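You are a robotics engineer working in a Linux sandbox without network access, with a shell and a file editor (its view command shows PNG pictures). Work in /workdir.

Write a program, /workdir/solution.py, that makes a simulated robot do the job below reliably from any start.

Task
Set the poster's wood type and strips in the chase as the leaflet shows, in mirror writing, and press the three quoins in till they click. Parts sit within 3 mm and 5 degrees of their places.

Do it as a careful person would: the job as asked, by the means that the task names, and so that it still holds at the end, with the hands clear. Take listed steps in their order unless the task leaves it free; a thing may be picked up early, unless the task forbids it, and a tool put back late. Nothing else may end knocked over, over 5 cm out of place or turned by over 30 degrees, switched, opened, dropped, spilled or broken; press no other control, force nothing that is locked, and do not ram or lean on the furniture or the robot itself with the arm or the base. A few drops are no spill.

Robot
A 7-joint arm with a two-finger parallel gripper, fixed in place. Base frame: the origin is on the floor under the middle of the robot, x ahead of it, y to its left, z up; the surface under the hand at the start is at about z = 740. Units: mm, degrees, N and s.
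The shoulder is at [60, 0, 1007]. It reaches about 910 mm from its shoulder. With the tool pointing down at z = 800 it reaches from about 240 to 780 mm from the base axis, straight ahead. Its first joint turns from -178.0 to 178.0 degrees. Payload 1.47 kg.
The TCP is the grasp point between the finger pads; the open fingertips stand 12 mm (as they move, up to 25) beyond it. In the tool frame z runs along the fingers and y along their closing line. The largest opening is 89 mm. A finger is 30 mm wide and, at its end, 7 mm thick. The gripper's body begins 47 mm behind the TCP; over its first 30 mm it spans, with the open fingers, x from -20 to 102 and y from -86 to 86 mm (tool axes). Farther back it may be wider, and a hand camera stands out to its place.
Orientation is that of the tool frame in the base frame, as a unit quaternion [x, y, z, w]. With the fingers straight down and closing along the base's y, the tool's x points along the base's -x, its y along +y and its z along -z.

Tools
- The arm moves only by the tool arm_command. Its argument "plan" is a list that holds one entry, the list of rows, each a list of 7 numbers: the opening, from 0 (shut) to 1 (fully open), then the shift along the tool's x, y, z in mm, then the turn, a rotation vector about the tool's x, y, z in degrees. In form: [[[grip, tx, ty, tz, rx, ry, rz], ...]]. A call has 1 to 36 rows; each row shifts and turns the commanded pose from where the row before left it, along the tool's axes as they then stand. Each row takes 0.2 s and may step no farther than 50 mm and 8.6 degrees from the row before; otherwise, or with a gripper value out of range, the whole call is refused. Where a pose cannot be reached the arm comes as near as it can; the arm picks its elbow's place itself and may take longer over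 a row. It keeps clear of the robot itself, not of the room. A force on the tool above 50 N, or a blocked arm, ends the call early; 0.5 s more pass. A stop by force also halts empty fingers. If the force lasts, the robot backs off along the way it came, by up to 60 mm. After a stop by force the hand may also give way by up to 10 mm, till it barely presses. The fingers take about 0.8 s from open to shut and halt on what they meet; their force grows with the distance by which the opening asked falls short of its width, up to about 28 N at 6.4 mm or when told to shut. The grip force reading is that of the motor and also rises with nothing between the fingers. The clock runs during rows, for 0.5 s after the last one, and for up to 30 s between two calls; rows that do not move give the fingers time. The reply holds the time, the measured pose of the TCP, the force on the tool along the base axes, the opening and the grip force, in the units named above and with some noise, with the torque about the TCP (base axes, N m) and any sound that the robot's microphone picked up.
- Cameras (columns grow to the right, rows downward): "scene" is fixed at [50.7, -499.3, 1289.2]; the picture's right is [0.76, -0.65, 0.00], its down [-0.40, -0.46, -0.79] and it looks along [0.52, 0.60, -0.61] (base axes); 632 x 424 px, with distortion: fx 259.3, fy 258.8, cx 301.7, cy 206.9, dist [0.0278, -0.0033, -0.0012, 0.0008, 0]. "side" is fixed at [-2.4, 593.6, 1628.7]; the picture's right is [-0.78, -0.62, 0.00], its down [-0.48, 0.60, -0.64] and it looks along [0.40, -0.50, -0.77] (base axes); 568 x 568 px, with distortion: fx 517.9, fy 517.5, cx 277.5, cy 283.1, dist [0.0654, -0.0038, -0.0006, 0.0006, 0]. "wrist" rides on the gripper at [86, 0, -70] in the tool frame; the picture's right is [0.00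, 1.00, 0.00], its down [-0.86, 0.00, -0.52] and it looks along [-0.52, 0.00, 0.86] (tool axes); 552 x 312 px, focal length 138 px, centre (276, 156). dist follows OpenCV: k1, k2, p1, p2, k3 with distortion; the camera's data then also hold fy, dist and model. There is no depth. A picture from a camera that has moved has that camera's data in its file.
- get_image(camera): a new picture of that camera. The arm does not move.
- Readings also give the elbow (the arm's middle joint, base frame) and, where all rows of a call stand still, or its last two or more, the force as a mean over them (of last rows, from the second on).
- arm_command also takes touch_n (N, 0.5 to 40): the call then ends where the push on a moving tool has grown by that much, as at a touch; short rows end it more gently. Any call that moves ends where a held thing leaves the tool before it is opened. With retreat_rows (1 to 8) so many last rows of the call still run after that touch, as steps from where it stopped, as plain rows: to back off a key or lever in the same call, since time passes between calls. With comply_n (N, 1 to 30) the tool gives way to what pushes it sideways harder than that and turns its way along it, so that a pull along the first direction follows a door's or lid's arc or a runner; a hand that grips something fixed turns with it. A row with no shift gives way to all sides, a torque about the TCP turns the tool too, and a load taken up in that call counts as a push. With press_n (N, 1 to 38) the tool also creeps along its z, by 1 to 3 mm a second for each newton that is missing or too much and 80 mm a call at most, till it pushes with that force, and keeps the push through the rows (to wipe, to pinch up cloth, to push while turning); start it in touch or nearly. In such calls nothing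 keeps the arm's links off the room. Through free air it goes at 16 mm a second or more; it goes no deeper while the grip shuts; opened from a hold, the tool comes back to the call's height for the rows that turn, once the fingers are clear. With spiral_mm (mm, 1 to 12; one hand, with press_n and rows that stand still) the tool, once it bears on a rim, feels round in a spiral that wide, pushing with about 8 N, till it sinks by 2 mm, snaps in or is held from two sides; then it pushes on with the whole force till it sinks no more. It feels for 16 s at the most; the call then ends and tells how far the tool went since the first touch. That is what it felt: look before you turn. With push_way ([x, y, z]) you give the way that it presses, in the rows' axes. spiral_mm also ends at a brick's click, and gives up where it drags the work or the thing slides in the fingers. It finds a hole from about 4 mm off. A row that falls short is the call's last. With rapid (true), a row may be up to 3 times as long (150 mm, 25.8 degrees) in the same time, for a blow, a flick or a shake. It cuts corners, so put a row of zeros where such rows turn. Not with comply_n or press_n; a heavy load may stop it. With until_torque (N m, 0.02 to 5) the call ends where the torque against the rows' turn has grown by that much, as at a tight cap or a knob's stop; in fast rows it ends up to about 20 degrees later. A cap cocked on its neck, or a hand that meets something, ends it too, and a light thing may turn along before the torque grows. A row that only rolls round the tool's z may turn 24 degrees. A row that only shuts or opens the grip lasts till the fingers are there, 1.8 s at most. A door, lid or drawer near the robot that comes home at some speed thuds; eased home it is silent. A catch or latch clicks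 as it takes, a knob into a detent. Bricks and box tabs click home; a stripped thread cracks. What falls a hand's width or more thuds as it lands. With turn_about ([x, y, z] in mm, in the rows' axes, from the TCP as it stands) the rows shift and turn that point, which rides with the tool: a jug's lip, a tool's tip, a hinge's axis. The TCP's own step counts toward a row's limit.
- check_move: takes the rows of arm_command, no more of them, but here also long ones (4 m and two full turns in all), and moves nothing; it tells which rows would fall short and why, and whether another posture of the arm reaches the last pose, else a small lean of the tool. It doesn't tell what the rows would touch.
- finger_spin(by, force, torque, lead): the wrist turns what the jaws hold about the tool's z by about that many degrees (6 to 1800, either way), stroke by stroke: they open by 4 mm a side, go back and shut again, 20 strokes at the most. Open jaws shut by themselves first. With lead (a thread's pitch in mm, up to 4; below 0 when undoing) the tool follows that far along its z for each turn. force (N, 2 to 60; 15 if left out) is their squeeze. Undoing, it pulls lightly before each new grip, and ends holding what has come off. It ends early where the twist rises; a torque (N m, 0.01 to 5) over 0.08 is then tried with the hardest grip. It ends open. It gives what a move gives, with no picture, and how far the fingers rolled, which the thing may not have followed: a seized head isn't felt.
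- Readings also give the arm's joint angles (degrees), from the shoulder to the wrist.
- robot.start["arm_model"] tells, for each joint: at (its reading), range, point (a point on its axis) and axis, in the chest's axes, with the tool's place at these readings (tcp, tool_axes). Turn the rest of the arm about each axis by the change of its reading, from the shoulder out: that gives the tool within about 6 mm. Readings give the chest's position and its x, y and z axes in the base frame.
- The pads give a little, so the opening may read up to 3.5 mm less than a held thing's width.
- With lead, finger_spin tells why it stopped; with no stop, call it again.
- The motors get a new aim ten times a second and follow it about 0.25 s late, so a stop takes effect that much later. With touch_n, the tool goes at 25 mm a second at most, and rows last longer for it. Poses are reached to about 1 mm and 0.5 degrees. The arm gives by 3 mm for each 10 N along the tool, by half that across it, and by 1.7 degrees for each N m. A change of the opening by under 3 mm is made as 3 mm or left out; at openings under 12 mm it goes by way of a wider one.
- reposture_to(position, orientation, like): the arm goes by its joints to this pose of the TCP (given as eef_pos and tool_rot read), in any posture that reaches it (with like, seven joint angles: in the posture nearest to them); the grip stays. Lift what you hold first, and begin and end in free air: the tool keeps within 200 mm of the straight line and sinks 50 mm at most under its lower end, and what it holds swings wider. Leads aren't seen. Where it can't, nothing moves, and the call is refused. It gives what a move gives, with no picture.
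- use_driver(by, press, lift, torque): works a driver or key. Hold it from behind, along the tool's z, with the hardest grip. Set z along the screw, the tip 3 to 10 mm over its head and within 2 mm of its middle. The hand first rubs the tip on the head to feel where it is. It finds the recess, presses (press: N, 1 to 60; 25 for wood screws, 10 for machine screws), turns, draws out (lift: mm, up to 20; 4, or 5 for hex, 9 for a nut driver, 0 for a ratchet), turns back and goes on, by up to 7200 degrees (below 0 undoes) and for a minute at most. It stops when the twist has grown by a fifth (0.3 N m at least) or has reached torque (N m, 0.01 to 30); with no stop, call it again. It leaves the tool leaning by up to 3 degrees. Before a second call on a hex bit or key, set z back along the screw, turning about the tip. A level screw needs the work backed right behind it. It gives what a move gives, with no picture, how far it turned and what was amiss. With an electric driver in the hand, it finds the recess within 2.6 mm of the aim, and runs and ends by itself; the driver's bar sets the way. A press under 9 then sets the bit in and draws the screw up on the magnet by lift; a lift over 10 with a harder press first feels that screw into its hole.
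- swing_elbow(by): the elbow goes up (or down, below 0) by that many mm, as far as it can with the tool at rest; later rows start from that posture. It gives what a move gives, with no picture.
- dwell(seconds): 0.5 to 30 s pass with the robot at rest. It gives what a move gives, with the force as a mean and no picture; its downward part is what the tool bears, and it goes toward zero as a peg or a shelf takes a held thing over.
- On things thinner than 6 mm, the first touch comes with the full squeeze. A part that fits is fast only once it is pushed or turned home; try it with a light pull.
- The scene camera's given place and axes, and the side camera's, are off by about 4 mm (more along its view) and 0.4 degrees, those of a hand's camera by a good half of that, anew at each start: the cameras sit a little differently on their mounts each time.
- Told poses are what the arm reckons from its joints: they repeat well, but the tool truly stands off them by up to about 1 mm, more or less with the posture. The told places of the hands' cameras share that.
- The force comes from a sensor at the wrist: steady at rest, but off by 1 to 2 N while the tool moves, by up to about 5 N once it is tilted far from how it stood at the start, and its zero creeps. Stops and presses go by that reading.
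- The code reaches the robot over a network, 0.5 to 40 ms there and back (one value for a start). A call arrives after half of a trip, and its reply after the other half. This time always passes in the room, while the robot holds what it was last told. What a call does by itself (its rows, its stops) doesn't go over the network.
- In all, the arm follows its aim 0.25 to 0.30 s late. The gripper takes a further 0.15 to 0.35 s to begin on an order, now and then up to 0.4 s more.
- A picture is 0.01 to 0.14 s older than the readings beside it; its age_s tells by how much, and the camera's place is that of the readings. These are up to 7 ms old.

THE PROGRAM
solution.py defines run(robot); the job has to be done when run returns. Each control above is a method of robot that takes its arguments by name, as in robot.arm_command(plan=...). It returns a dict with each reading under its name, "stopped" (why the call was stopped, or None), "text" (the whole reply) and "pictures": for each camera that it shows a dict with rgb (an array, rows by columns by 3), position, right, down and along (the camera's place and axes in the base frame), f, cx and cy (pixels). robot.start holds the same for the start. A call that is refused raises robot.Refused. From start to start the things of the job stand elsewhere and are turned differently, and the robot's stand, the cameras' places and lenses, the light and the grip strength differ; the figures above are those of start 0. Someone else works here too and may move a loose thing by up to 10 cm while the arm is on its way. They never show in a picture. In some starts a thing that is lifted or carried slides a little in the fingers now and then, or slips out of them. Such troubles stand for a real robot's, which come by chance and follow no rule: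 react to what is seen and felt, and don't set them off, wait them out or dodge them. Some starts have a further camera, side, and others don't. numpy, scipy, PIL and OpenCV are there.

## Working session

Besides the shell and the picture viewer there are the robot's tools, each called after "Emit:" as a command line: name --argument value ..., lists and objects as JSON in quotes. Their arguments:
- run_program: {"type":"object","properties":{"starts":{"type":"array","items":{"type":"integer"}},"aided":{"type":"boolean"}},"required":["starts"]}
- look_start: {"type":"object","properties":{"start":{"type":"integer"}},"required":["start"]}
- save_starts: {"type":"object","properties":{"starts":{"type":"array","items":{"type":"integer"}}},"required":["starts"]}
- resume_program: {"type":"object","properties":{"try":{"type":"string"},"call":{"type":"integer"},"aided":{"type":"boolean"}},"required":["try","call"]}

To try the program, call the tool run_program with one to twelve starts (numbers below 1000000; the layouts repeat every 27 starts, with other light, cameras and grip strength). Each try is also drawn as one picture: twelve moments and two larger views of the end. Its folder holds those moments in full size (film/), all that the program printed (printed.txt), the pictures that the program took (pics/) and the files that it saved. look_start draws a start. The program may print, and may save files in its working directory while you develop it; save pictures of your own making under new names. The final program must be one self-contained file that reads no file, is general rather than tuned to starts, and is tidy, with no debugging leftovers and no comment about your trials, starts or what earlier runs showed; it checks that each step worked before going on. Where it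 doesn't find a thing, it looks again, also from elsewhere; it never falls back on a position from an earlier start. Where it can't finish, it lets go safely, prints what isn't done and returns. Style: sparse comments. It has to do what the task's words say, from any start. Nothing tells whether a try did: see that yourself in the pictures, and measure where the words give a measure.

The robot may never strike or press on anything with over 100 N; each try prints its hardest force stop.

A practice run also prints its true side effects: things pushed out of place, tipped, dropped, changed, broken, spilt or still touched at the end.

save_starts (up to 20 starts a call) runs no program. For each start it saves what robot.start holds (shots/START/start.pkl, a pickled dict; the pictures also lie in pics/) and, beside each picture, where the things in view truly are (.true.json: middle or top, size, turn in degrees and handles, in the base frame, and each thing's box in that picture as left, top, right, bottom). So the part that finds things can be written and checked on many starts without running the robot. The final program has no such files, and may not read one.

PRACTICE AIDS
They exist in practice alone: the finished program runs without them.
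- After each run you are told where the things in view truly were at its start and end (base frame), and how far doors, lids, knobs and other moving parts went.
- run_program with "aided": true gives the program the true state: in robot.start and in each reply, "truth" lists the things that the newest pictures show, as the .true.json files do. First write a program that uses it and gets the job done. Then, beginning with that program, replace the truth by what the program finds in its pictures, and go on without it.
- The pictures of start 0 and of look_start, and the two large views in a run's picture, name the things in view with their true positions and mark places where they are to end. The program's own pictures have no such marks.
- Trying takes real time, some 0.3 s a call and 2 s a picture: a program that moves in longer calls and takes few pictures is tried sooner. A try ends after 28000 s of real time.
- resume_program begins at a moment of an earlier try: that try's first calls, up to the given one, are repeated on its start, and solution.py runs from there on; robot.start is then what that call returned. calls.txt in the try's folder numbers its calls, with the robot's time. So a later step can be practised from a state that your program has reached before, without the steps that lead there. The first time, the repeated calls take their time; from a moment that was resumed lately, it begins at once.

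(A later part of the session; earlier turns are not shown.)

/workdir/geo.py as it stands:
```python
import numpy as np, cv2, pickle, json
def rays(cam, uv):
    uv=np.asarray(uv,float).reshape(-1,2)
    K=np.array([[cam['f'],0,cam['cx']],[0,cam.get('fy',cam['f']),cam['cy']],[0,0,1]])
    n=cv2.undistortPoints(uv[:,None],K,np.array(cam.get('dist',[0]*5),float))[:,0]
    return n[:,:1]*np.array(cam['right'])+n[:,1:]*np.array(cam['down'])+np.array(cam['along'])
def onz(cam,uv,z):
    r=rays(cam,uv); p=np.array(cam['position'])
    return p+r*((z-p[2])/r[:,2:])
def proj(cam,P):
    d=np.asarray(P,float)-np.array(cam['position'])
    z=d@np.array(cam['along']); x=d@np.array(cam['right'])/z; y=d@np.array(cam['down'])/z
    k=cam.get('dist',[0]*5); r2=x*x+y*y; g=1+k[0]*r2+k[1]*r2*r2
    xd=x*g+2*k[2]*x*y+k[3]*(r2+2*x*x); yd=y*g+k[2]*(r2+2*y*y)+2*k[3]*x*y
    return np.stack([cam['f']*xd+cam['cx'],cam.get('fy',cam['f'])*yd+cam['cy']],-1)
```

View /workdir/v/a.png

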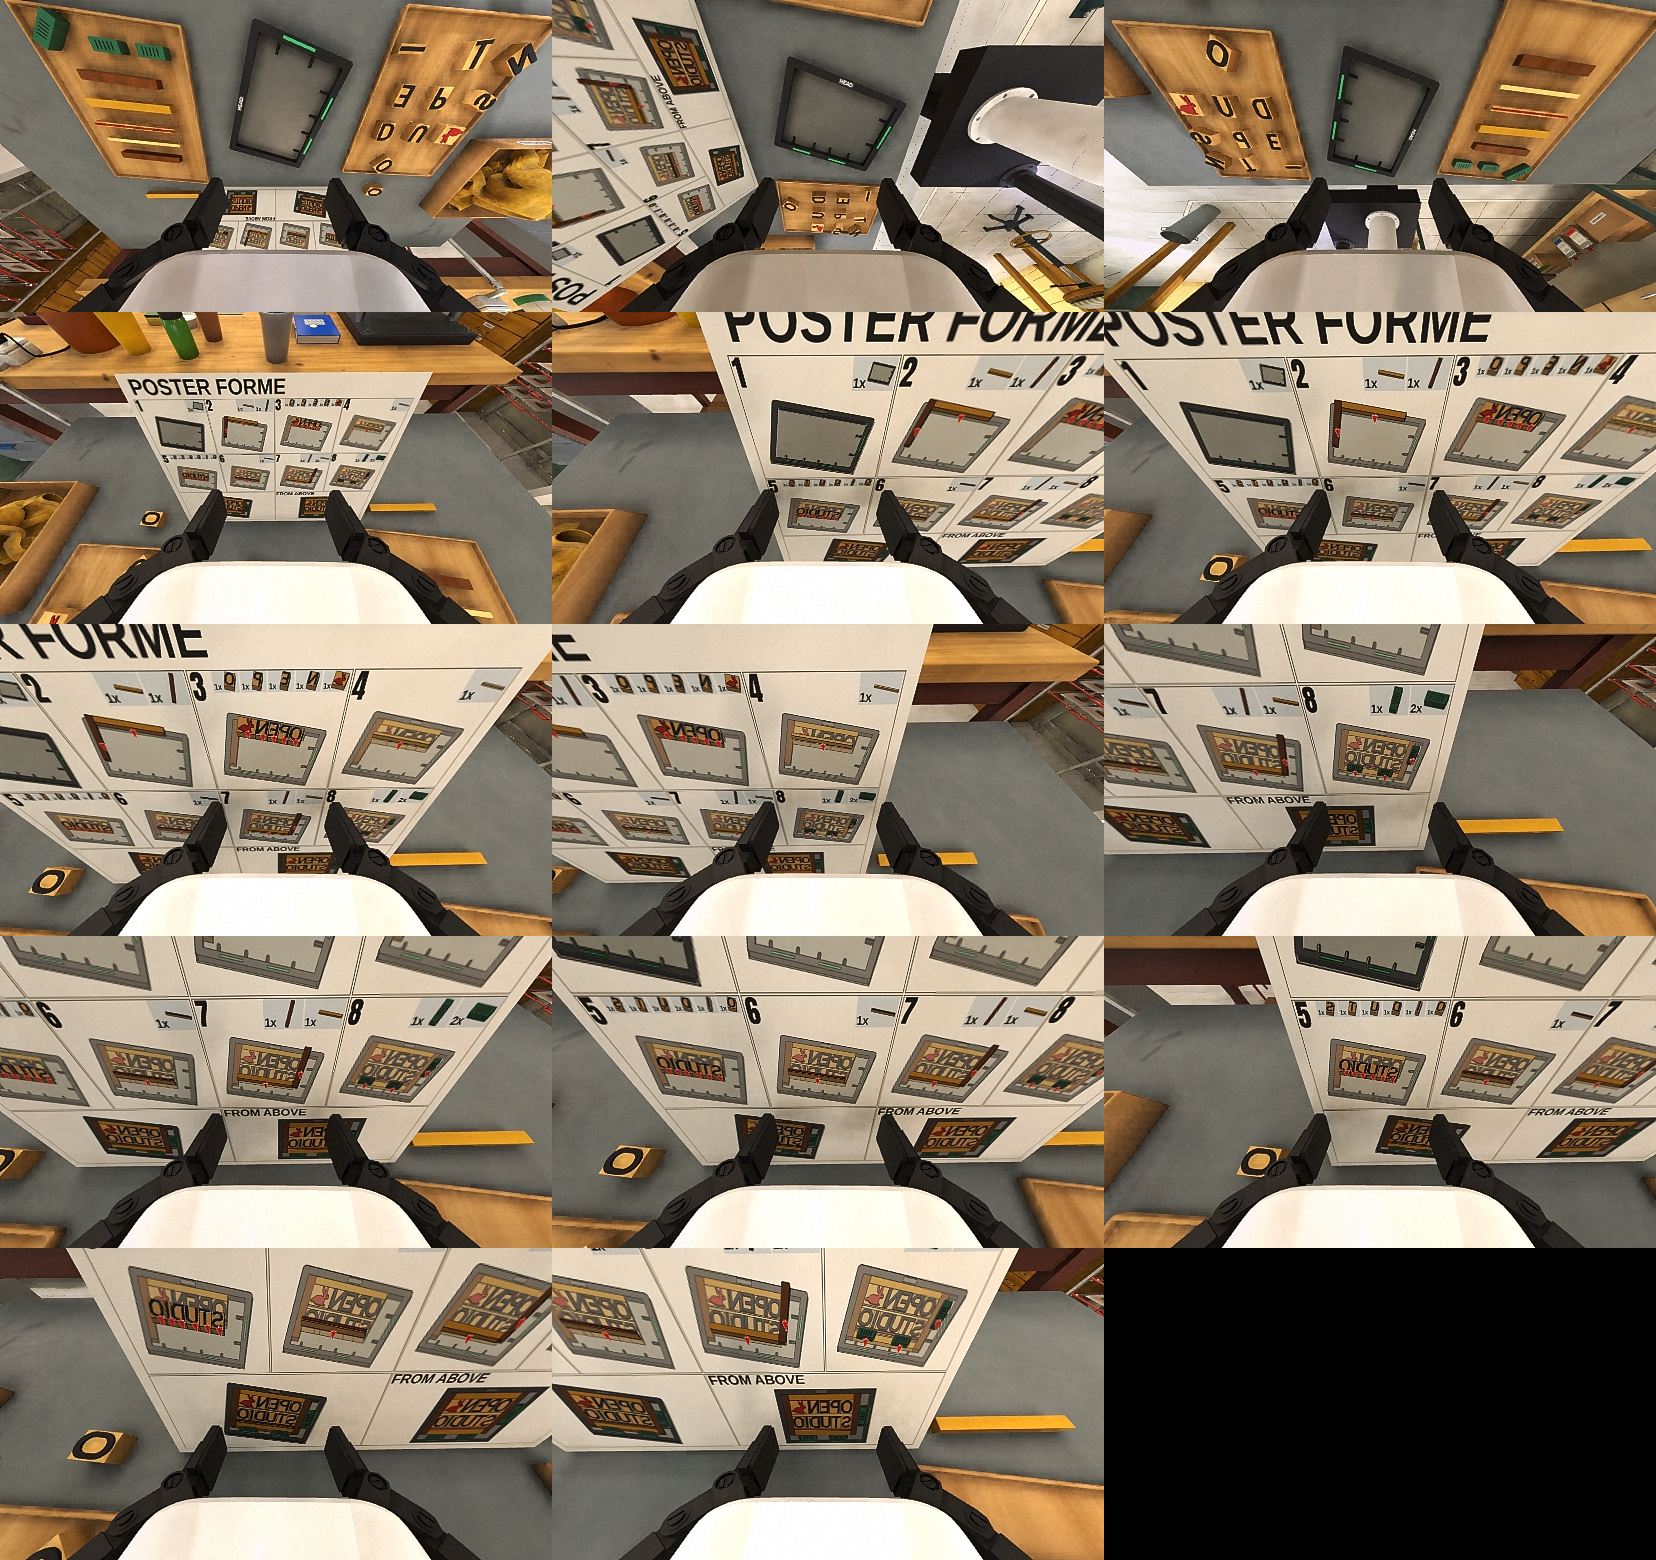

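```bash
cd /workdir; cat > leaf.py <<'E'
import pickle,glob,sys
from geo import *
from PIL import Image
pics=pickle.load(open('runs/004_start0/p.pkl','rb'))
n=np.array([0.862,-0.012,-0.507]); up=np.array([0.507,-0.007,0.862]); u=np.cross(n,up); o=np.array([664,0,741.])
def rect(c,x0,x1,h0,h1,s=7):
    X,H=np.meshgrid(np.arange(x0,x1,1/s),np.arange(h1,h0,-1/s))
    P=o+X[...,None]*np.array([-0.014,-1,0])+H[...,None]*up
    uv=proj(c,P).astype(np.float32)
    return cv2.remap(c['rgb'],uv[...,0],uv[...,1],cv2.INTER_LANCZOS4)
a=np.vstack([np.hstack([rect(pics[5],-105,5,160,260),rect(pics[6],-5,105,160,260)]),np.hstack([rect(pics[7],95,205,160,260),rect(pics[11],-205,-95,70,170)])])
Image.fromarray(a).save('v/a.png')
a=np.vstack([np.hstack([rect(pics[12],-105,5,70,170),rect(pics[13],-5,105,70,170)]),np.hstack([rect(pics[13],95,205,70,170),rect(pics[13],45,155,-5,95)])])
Image.fromarray(a).save('v/b.png')
E
python3 leaf.py
```

```text
(no output)
```

View /workdir/v/a.png

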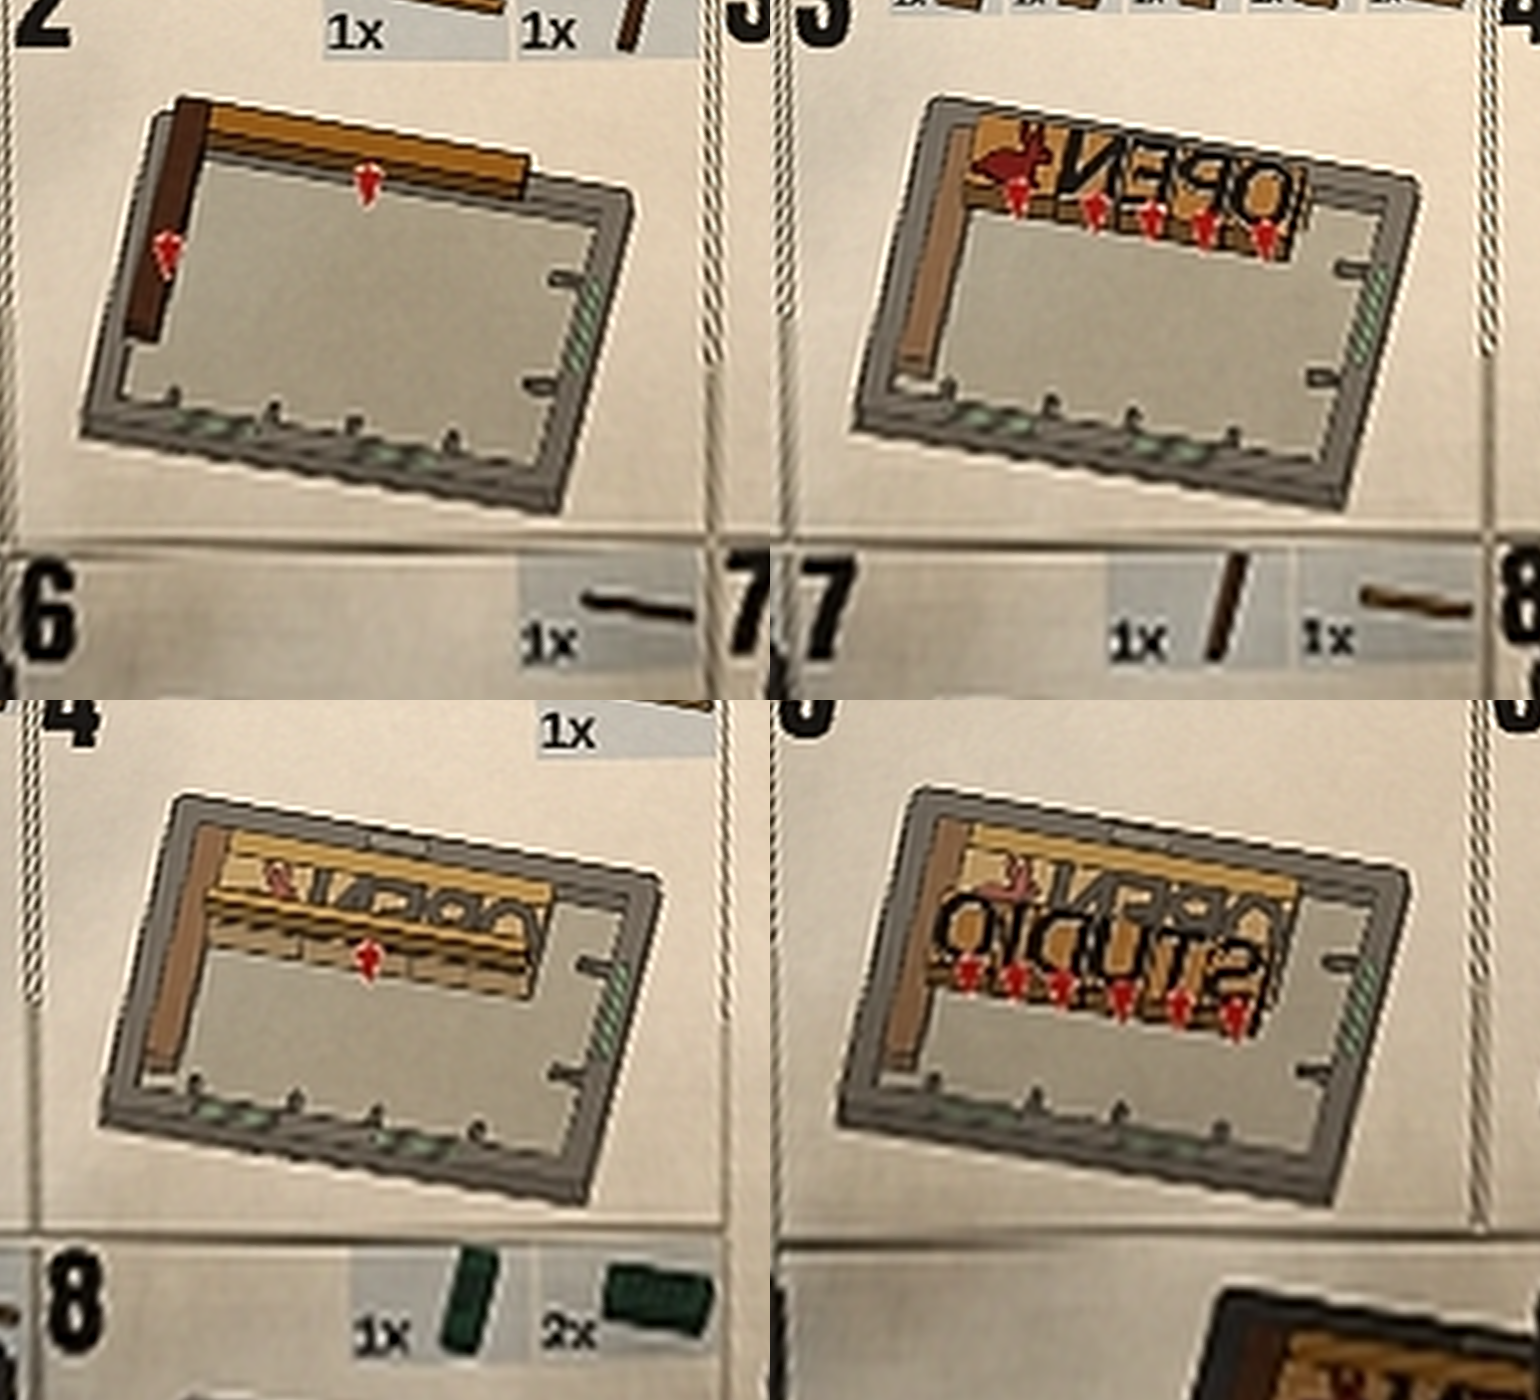

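View /workdir/v/b.png

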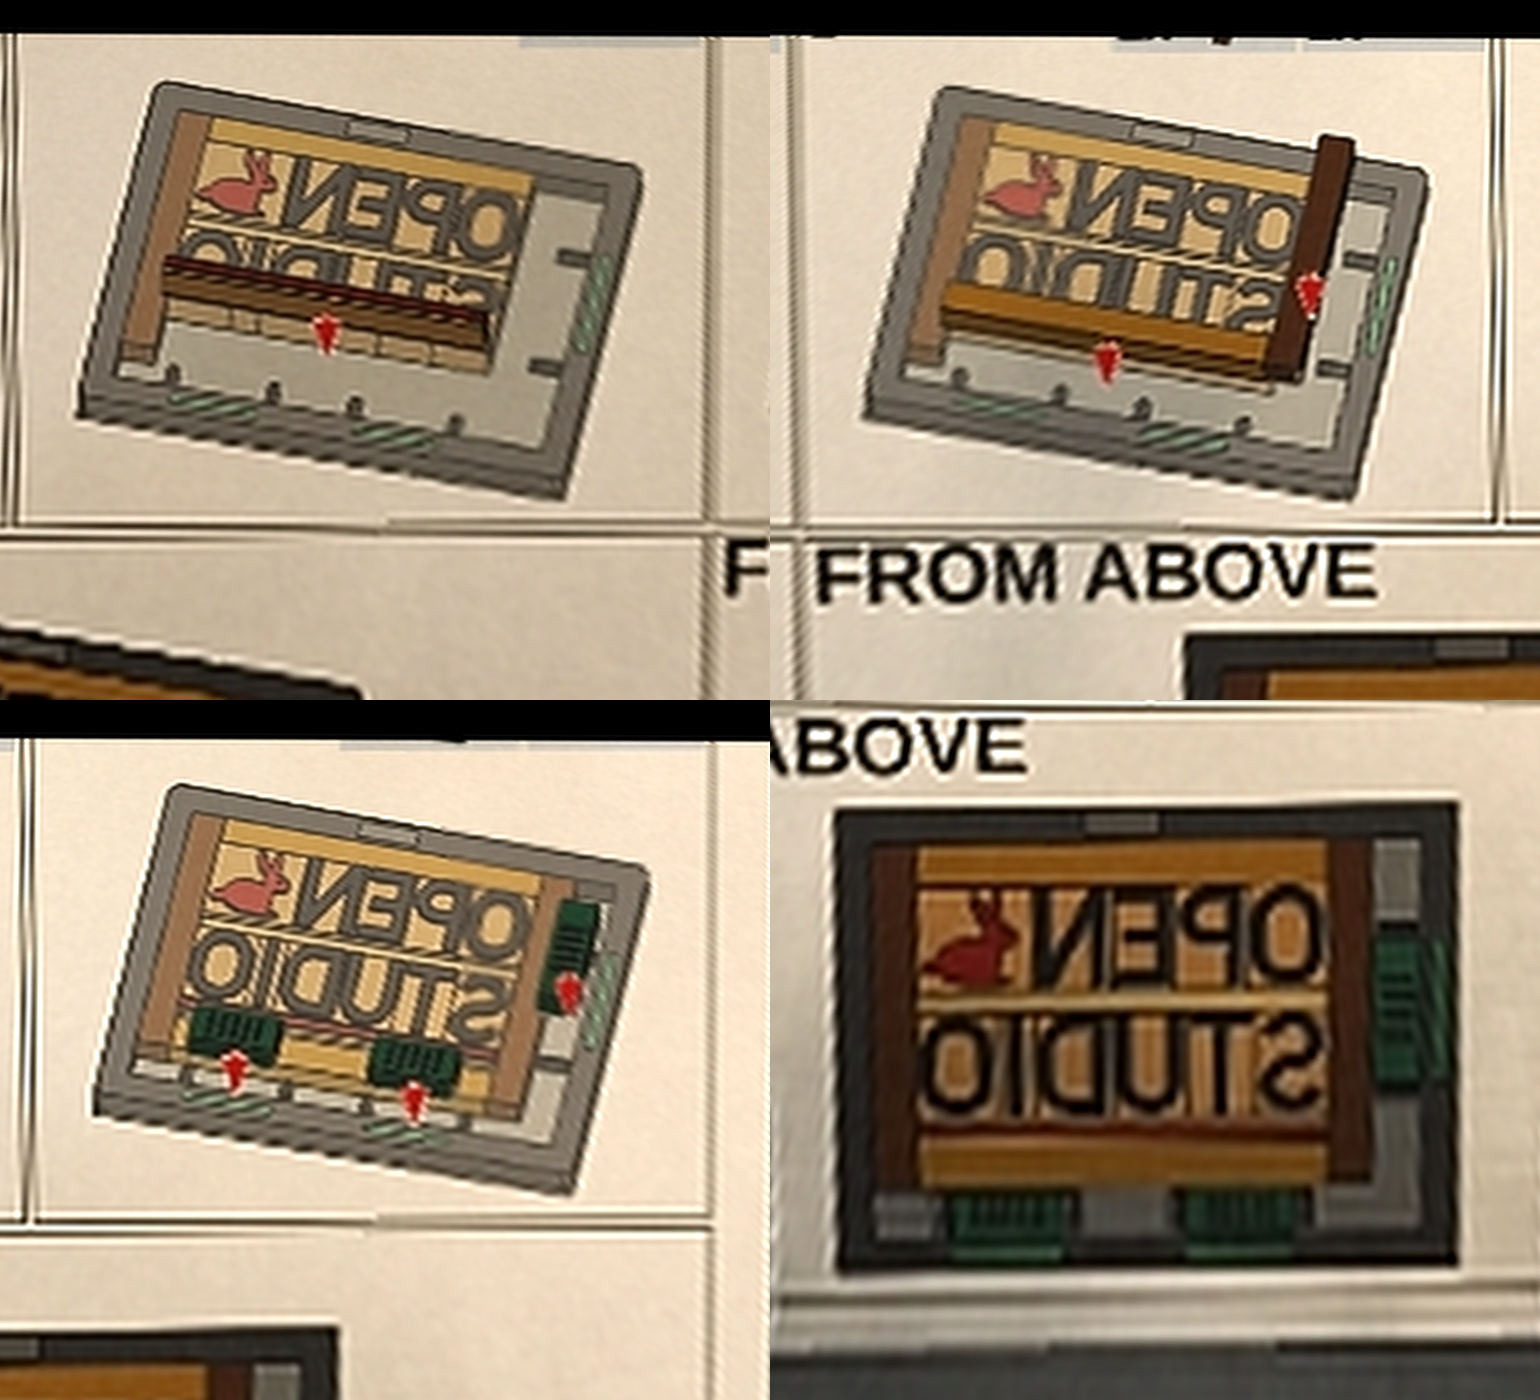

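```bash
cd /workdir; cat > explib.py <<'E'
import numpy as np, pickle, time
from scipy.spatial.transform import Rotation as Rot
def down(yaw,tilt=0): return Rot.from_euler('z',yaw,degrees=True)*Rot.from_quat([0,1,0,0])*Rot.from_euler('y',tilt,degrees=True)
class A:
    def __init__(s,robot):
        s.robot=robot; s.r=robot.start; s.pics=[]; s.g=1.0
    def pose(s): return np.array(s.r['eef_pos']),Rot.from_quat(s.r['tool_rot'])
    def show(s,tag=''):
        r=s.r; R=s.pose()[1]
        print(tag,r['eef_pos'],np.round((R*Rot.from_quat([0,1,0,0])).as_rotvec(degrees=True),1),'F',r['wrist_force'],'w',r['gripper_width'],r['grasp_force'],r['stopped'],'j7',r['joint angles'][6],r['time_s'],{k:v for k,v in r.items() if 'sound' in k or 'hear' in k})
    def rows(s,rows,**kw):
        s.r=s.robot.arm_command(plan=[[[float(x) for x in r] for r in rows]],**kw); return s.r
    def go(s,p,R=None,grip=None,step=40,hold=0,**kw):
        if grip is not None: s.g=grip
        p0,R0=s.pose(); p=np.array(p,float)
        if R is None: R=R0
        rv=(R0.inv()*R).as_rotvec(degrees=True)
        n=int(max(1,np.ceil(np.linalg.norm(p-p0)/step),np.ceil(np.linalg.norm(rv)/8)))
        rows=[];Rk=R0
        for k in range(n):
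            rows.append([s.g,*Rk.inv().apply((p-p0)/n),*(rv/n)])
            Rk=Rk*Rot.from_rotvec(rv/n,degrees=True)
        rows+=[[s.g,0,0,0,0,0,0]]*hold
        for i in range(0,len(rows),36): s.rows(rows[i:i+36],**kw)
        s.show(str(np.round(p,1)))
    def grip(s,g):
        s.g=g; s.rows([[g,0,0,0,0,0,0]]); s.show('grip')
    def snap(s,cam='wrist'):
        r=s.robot.get_image(camera=cam); p=dict(r['pictures'][cam]); p['eef']=s.r['eef_pos']; p['rot']=s.r['tool_rot']; p['w']=s.r['gripper_width']; p['truth']=r.get('truth'); s.pics.append(p)
        pickle.dump(s.pics,open('p.pkl','wb')); print('pic',len(s.pics)-1); return r
E
cat explib.py - > solution.py <<'E'
def run(robot):
    a=A(robot)
    C=np.array([433,14,0.]); yaw=161
    ex=np.array([np.cos(np.radians(yaw)),np.sin(np.radians(yaw)),0]); ey=np.array([-ex[1],ex[0],0])
    def cam_at(p,y,tilt=0):
        R=down(y,tilt); a.go(np.array(p)-R.apply([86,0,-70]),R,hold=2); print(a.snap().keys())
    a.go([450,-100,950],down(45))
    cam_at(C+[0,0,950],71,20)
    cam_at(C+[0,0,880],71)
    cam_at(C+ey*-40+ex*-50+[0,0,865],71)
    cam_at(C+ey*-40+ex*50+[0,0,865],71)
    cam_at(C+ey*-30+ex*50+[0,0,865],161)
    cam_at(C+ey*30+ex*-50+[0,0,865],161)
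    cam_at(C+[0,0,880],251)
    cam_at(C+ey*-50+ex*50+[0,0,865],251)
    cam_at(C+ey*-50+ex*-50+[0,0,865],251)
    a.go([450,-100,950],down(180))
    cam_at([330,-290,872],172)
    cam_at([390,-290,872],172)
    cam_at([500,-300,872],172)
    cam_at([560,-300,872],172)
    cam_at([480,-200,872],82)
    cam_at([480,-380,872],82)
    cam_at([310,-250,872],82)
    cam_at([310,-380,872],82)
    a.go([450,-100,950],down(180))
    a.go([450,300,950],down(180))
    cam_at([500,330,950],180)
    for p in ([380,250],[380,350],[380,420],[460,420],[460,330],[500,250],[540,390],[600,290]):
        cam_at([*p,885],180)
    a.grip(0.5); a.snap(); a.grip(0.2); a.snap(); a.grip(0); a.snap()
E
```

```text
(no output)
```

Emit:
run_program --starts '[0]' --aided true

```text
start 0: the program ran to its end; ended at 64 s after 62 calls; force stops 0; side effects: none; picture: runs/005_start0/film.png
truly, at the start (base frame, mm): poster chase middle [433.0, 14.0, 750.0], turned 161.0 degrees; poster letter o block middle [569.0, 279.0, 756.0], turned 48.0 degrees; poster letter p block middle [408.0, 326.0, 756.0], turned -90.0 degrees; poster letter e block middle [403.0, 252.0, 756.0], turned 85.0 degrees; poster letter n block middle [346.0, 429.0, 756.0], turned -35.0 degrees; hare cut block middle [487.0, 396.0, 756.0], turned -96.0 degrees; poster letter s block middle [414.0, 417.0, 756.0], turned 158.0 degrees; poster letter t block middle [338.0, 347.0, 756.0], turned 96.0 degrees; poster letter u block middle [482.0, 321.0, 756.0], turned -97.0 degrees; poster letter d block middle [477.0, 247.0, 756.0], turned -90.0 degrees; poster letter i block middle [329.0, 231.0, 756.0], turned 178.0 degrees; poster letter o block middle [668.0, 294.0, 752.0], turned -7.0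 degrees; long furniture strip middle [686.0, -318.0, 748.0], turned 90.0 degrees; long furniture strip middle [419.0, -299.0, 752.0], turned -96.0 degrees; dark furniture strip middle [544.0, -315.0, 752.0], turned -98.0 degrees; dark furniture strip middle [371.0, -293.0, 752.0], turned -98.0 degrees
truly, at the end (base frame, mm): poster chase middle [433.0, 14.0, 750.0], turned 161.0 degrees; poster letter o block middle [569.0, 279.0, 756.0], turned 48.0 degrees; poster letter p block middle [408.0, 326.0, 756.0], turned -90.0 degrees; poster letter e block middle [403.0, 252.0, 756.0], turned 85.0 degrees; poster letter n block middle [346.0, 429.0, 756.0], turned -35.0 degrees; hare cut block middle [487.0, 396.0, 756.0], turned -96.0 degrees; poster letter s block middle [414.0, 417.0, 756.0], turned 158.0 degrees; poster letter t block middle [338.0, 347.0, 756.0], turned 96.0 degrees; poster letter u block middle [482.0, 321.0, 756.0], turned -97.0 degrees; poster letter d block middle [477.0, 247.0, 756.0], turned -90.0 degrees; poster letter i block middle [329.0, 231.0, 756.0], turned 178.0 degrees; poster letter o block middle [668.0, 294.0, 752.0], turned -7.0 degrees; long furniture strip middle [686.0, -318.0, 748.0], turned 90.0 degrees; long furniture strip middle [419.0, -299.0, 752.0], turned -96.0 degrees; dark furniture strip middle [544.0, -315.0, 752.0], turned -98.0 degrees; dark furniture strip middle [371.0, -293.0, 752.0], turned -98.0 degrees
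, 800.7] [-0.3  0.3 81.9] F [-0.1, -0.1, 0.0] w 88.8 0.0 None j7 78.6 37.1 {}
pic 15
dict_keys(['stopped', 'text', 'taken', 'truth', 'pictures'])
[ 322.  -294.8  802. ] [322.7, -295.1, 802.3] [-0.1  0.4 81.9] F [-0.1, -0.4, -0.2] w 88.8 0.1 None j7 44.9 39.0 {}
pic 16
dict_keys(['stopped', 'text', 'taken', 'truth', 'pictures'])
[ 450. -100.  950.] [447.7, -99.8, 951.3] [  -0.     0.2 -179.7] F [0.0, 0.2, -0.4] w 88.8 0.1 None j7 -6.2 42.2 {}
[450. 300. 950.] [450.3, 300.4, 950.8] [ -0.4   0.2 179.9] F [-0.1, -0.2, -0.3] w 88.8 0.0 None j7 37.5 44.9 {}
[414. 330. 880.] [413.9, 329.7, 880.0] [  0.4  -0.5 179.9] F [0.2, -0.5, 0.1] w 88.8 0.0 None j7 42.3 46.5 {}
pic 17
dict_keys(['stopped', 'text', 'taken', 'truth', 'pictures'])
[294. 250. 815.] [294.6, 249.4, 815.2] [  -0.     0.2 -180. ] F [-0.1, -0.5, -0.1] w 88.8 0.0 None j7 46.7 48.4 {}
pic 18
dict_keys(['stopped', 'text', 'taken', 'truth', 'pictures'])
[294. 350. 815.] [293.7, 350.5, 813.8] [   0.2   -0.  -180. ] F [-0.1, -0.1, -0.3] w 88.8 0.1 None j7 57.1 50.0 {}
pic 19
dict_keys(['stopped', 'text', 'taken', 'truth', 'pictures'])
[294. 420. 815.] [293.3, 419.7, 814.7] [   0.2   -0.2 -179.7] F [0.1, -0.2, -0.2] w 88.8 0.0 None j7 61.1 51.4 {}
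pic 20
dict_keys(['stopped', 'text', 'taken', 'truth', 'pictures'])
[374. 420. 815.] [374.6, 419.5, 815.5] [   0.2   -0.4 -180. ] F [-0.3, -0.3, 0.0] w 88.8 0.0 None j7 53.1 53.0 {}
pic 21
dict_keys(['stopped', 'text', 'taken', 'truth', 'pictures'])
[374. 330. 815.] [373.3, 330.5, 814.9] [  0.5  -0.4 180. ] F [0.2, 0.0, 0.1] w 88.8 0.1 None j7 45.6 54.6 {}
pic 22
dict_keys(['stopped', 'text', 'taken', 'truth', 'pictures'])
[414. 250. 815.] [413.9, 250.0, 815.3] [   0.2   -0.4 -180. ] F [-0.1, -0.1, 0.2] w 88.8 0.0 None j7 34.7 56.3 {}
pic 23
dict_keys(['stopped', 'text', 'taken', 'truth', 'pictures'])
[454. 390. 815.] [454.7, 389.7, 815.5] [ -0.2  -0.5 179.9] F [0.3, -0.3, -0.2] w 88.8 0.0 None j7 43.7 58.1 {}
pic 24
dict_keys(['stopped', 'text', 'taken', 'truth', 'pictures'])
[514. 290. 815.] [513.8, 289.6, 814.9] [  0.4   0.4 180. ] F [-0.1, -0.2, 0.0] w 88.8 0.0 None j7 30.9 59.7 {}
pic 25
dict_keys(['stopped', 'text', 'taken', 'truth', 'pictures'])
grip [513.7, 289.7, 814.8] [  0.4   0.4 180. ] F [-0.2, -0.1, 0.1] w 43.9 0.1 None j7 31.0 61.2 {}
pic 26
grip [513.7, 289.8, 814.8] [  0.4   0.4 180. ] F [-0.1, -0.2, 0.1] w 18.0 0.1 None j7 31.0 62.6 {}
pic 27
grip [513.7, 289.8, 814.8] [  0.4   0.4 180. ] F [0.0, -0.4, 0.1] w 0.0 21.4 None j7 31.0 64.0 {}
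pic 28
```

```bash
cd /workdir; head -32 runs/005_start0/printed.txt | grep -v dict_keys; cat > mont.py <<'E'
import pickle,sys
from PIL import Image,ImageDraw
# mont.py pkl out cols scale idx...
pics=pickle.load(open(sys.argv[1],'rb')); cols=int(sys.argv[3]); s=float(sys.argv[4]); idx=[int(x) for x in sys.argv[5:]] or range(len(pics))
w,h=int(552*s),int(262*s)
W=Image.new('RGB',(w*cols,h*((len(idx)+cols-1)//cols)))
for k,i in enumerate(idx):
    im=Image.fromarray(pics[i]['rgb'][:262]).resize((w,h),Image.BICUBIC); ImageDraw.Draw(im).text((3,3),str(i),fill=(255,0,255))
    W.paste(im,(w*(k%cols),h*(k//cols)))
W.save(sys.argv[2])
E
python3 mont.py runs/005_start0/p.pkl v/a.png 2 1.8 0 1 2 3 4 5 7 8; python3 mont.py runs/005_start0/p.pkl v/b.png 2 1.8 9 11 13 15 16 18 26 28
```

```text
[ 450. -100.  950.] [449.2, -99.4, 949.7] [-0.2 -0.  45.1] F [-0.2, -0.4, 0.0] w 88.8 0.0 None j7 120.1 1.8 {}
[451.5  67.8 854.8] [452.7, 67.8, 855.7] [-12.2  17.3  70.2] F [0.2, -0.2, 0.2] w 88.8 0.0 None j7 140.0 3.8 {}
pic 0
[461.   95.3 810. ] [461.2, 95.3, 810.2] [ 0.1 -0.1 71. ] F [0.0, -0.5, -0.1] w 88.8 0.0 None j7 124.6 5.4 {}
pic 1
[521.3 116.9 795. ] [521.0, 116.7, 794.2] [-0. -0. 71.] F [0.0, -0.3, -0.3] w 88.8 0.0 None j7 130.1 6.8 {}
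pic 2
[426.7 149.4 795. ] [426.4, 149.4, 795.9] [ 0.1 -0.1 71. ] F [-0.3, -0.2, 0.0] w 88.8 0.1 None j7 133.7 8.5 {}
pic 3
[314.2  86.6 795. ] [314.3, 87.5, 794.5] [ -0.3   0.3 161. ] F [0.0, -0.4, 0.0] w 88.8 0.2 None j7 32.7 11.9 {}
pic 4
[389.2  -2.6 795. ] [389.3, -3.8, 794.8] [  0.3   0.  161. ] F [-0.1, -0.4, -0.2] w 88.8 0.2 None j7 17.8 13.5 {}
pic 5
[405.  -67.3 810. ] [405.1, -66.6, 810.2] [ 1.000e-01  1.000e-01 -1.091e+02] F [0.1, -0.1, 0.0] w 88.8 0.1 None j7 -80.8 16.9 {}
pic 6
[374.   -3.8 795. ] [373.3, -4.1, 795.2] [-1.00e-01 -1.00e-01 -1.09e+02] F [0.0, -0.4, -0.1] w 88.8 0.0 None j7 -70.5 18.3 {}
pic 7
[468.6 -36.3 795. ] [468.7, -35.9, 795.0] [-3.00e-01 -1.00e-01 -1.09e+02] F [-0.1, -0.5, -0.4] w 88.8 0.2 None j7 -76.8 20.0 {}
pic 8
[ 450. -100.  950.] [449.7, -101.0, 949.9] [ -0.2   0.  179.7] F [-0.1, -0.4, -0.3] w 88.8 0.1 None j7 -12.5 22.4 {}
[ 244.8 -278.   802. ] [245.9, -278.2, 800.6] [  0.2  -0.7 172.4] F [0.1, 0.0, 0.0] w 88.8 0.1 None j7 -42.8 25.0 {}
pic 9
```

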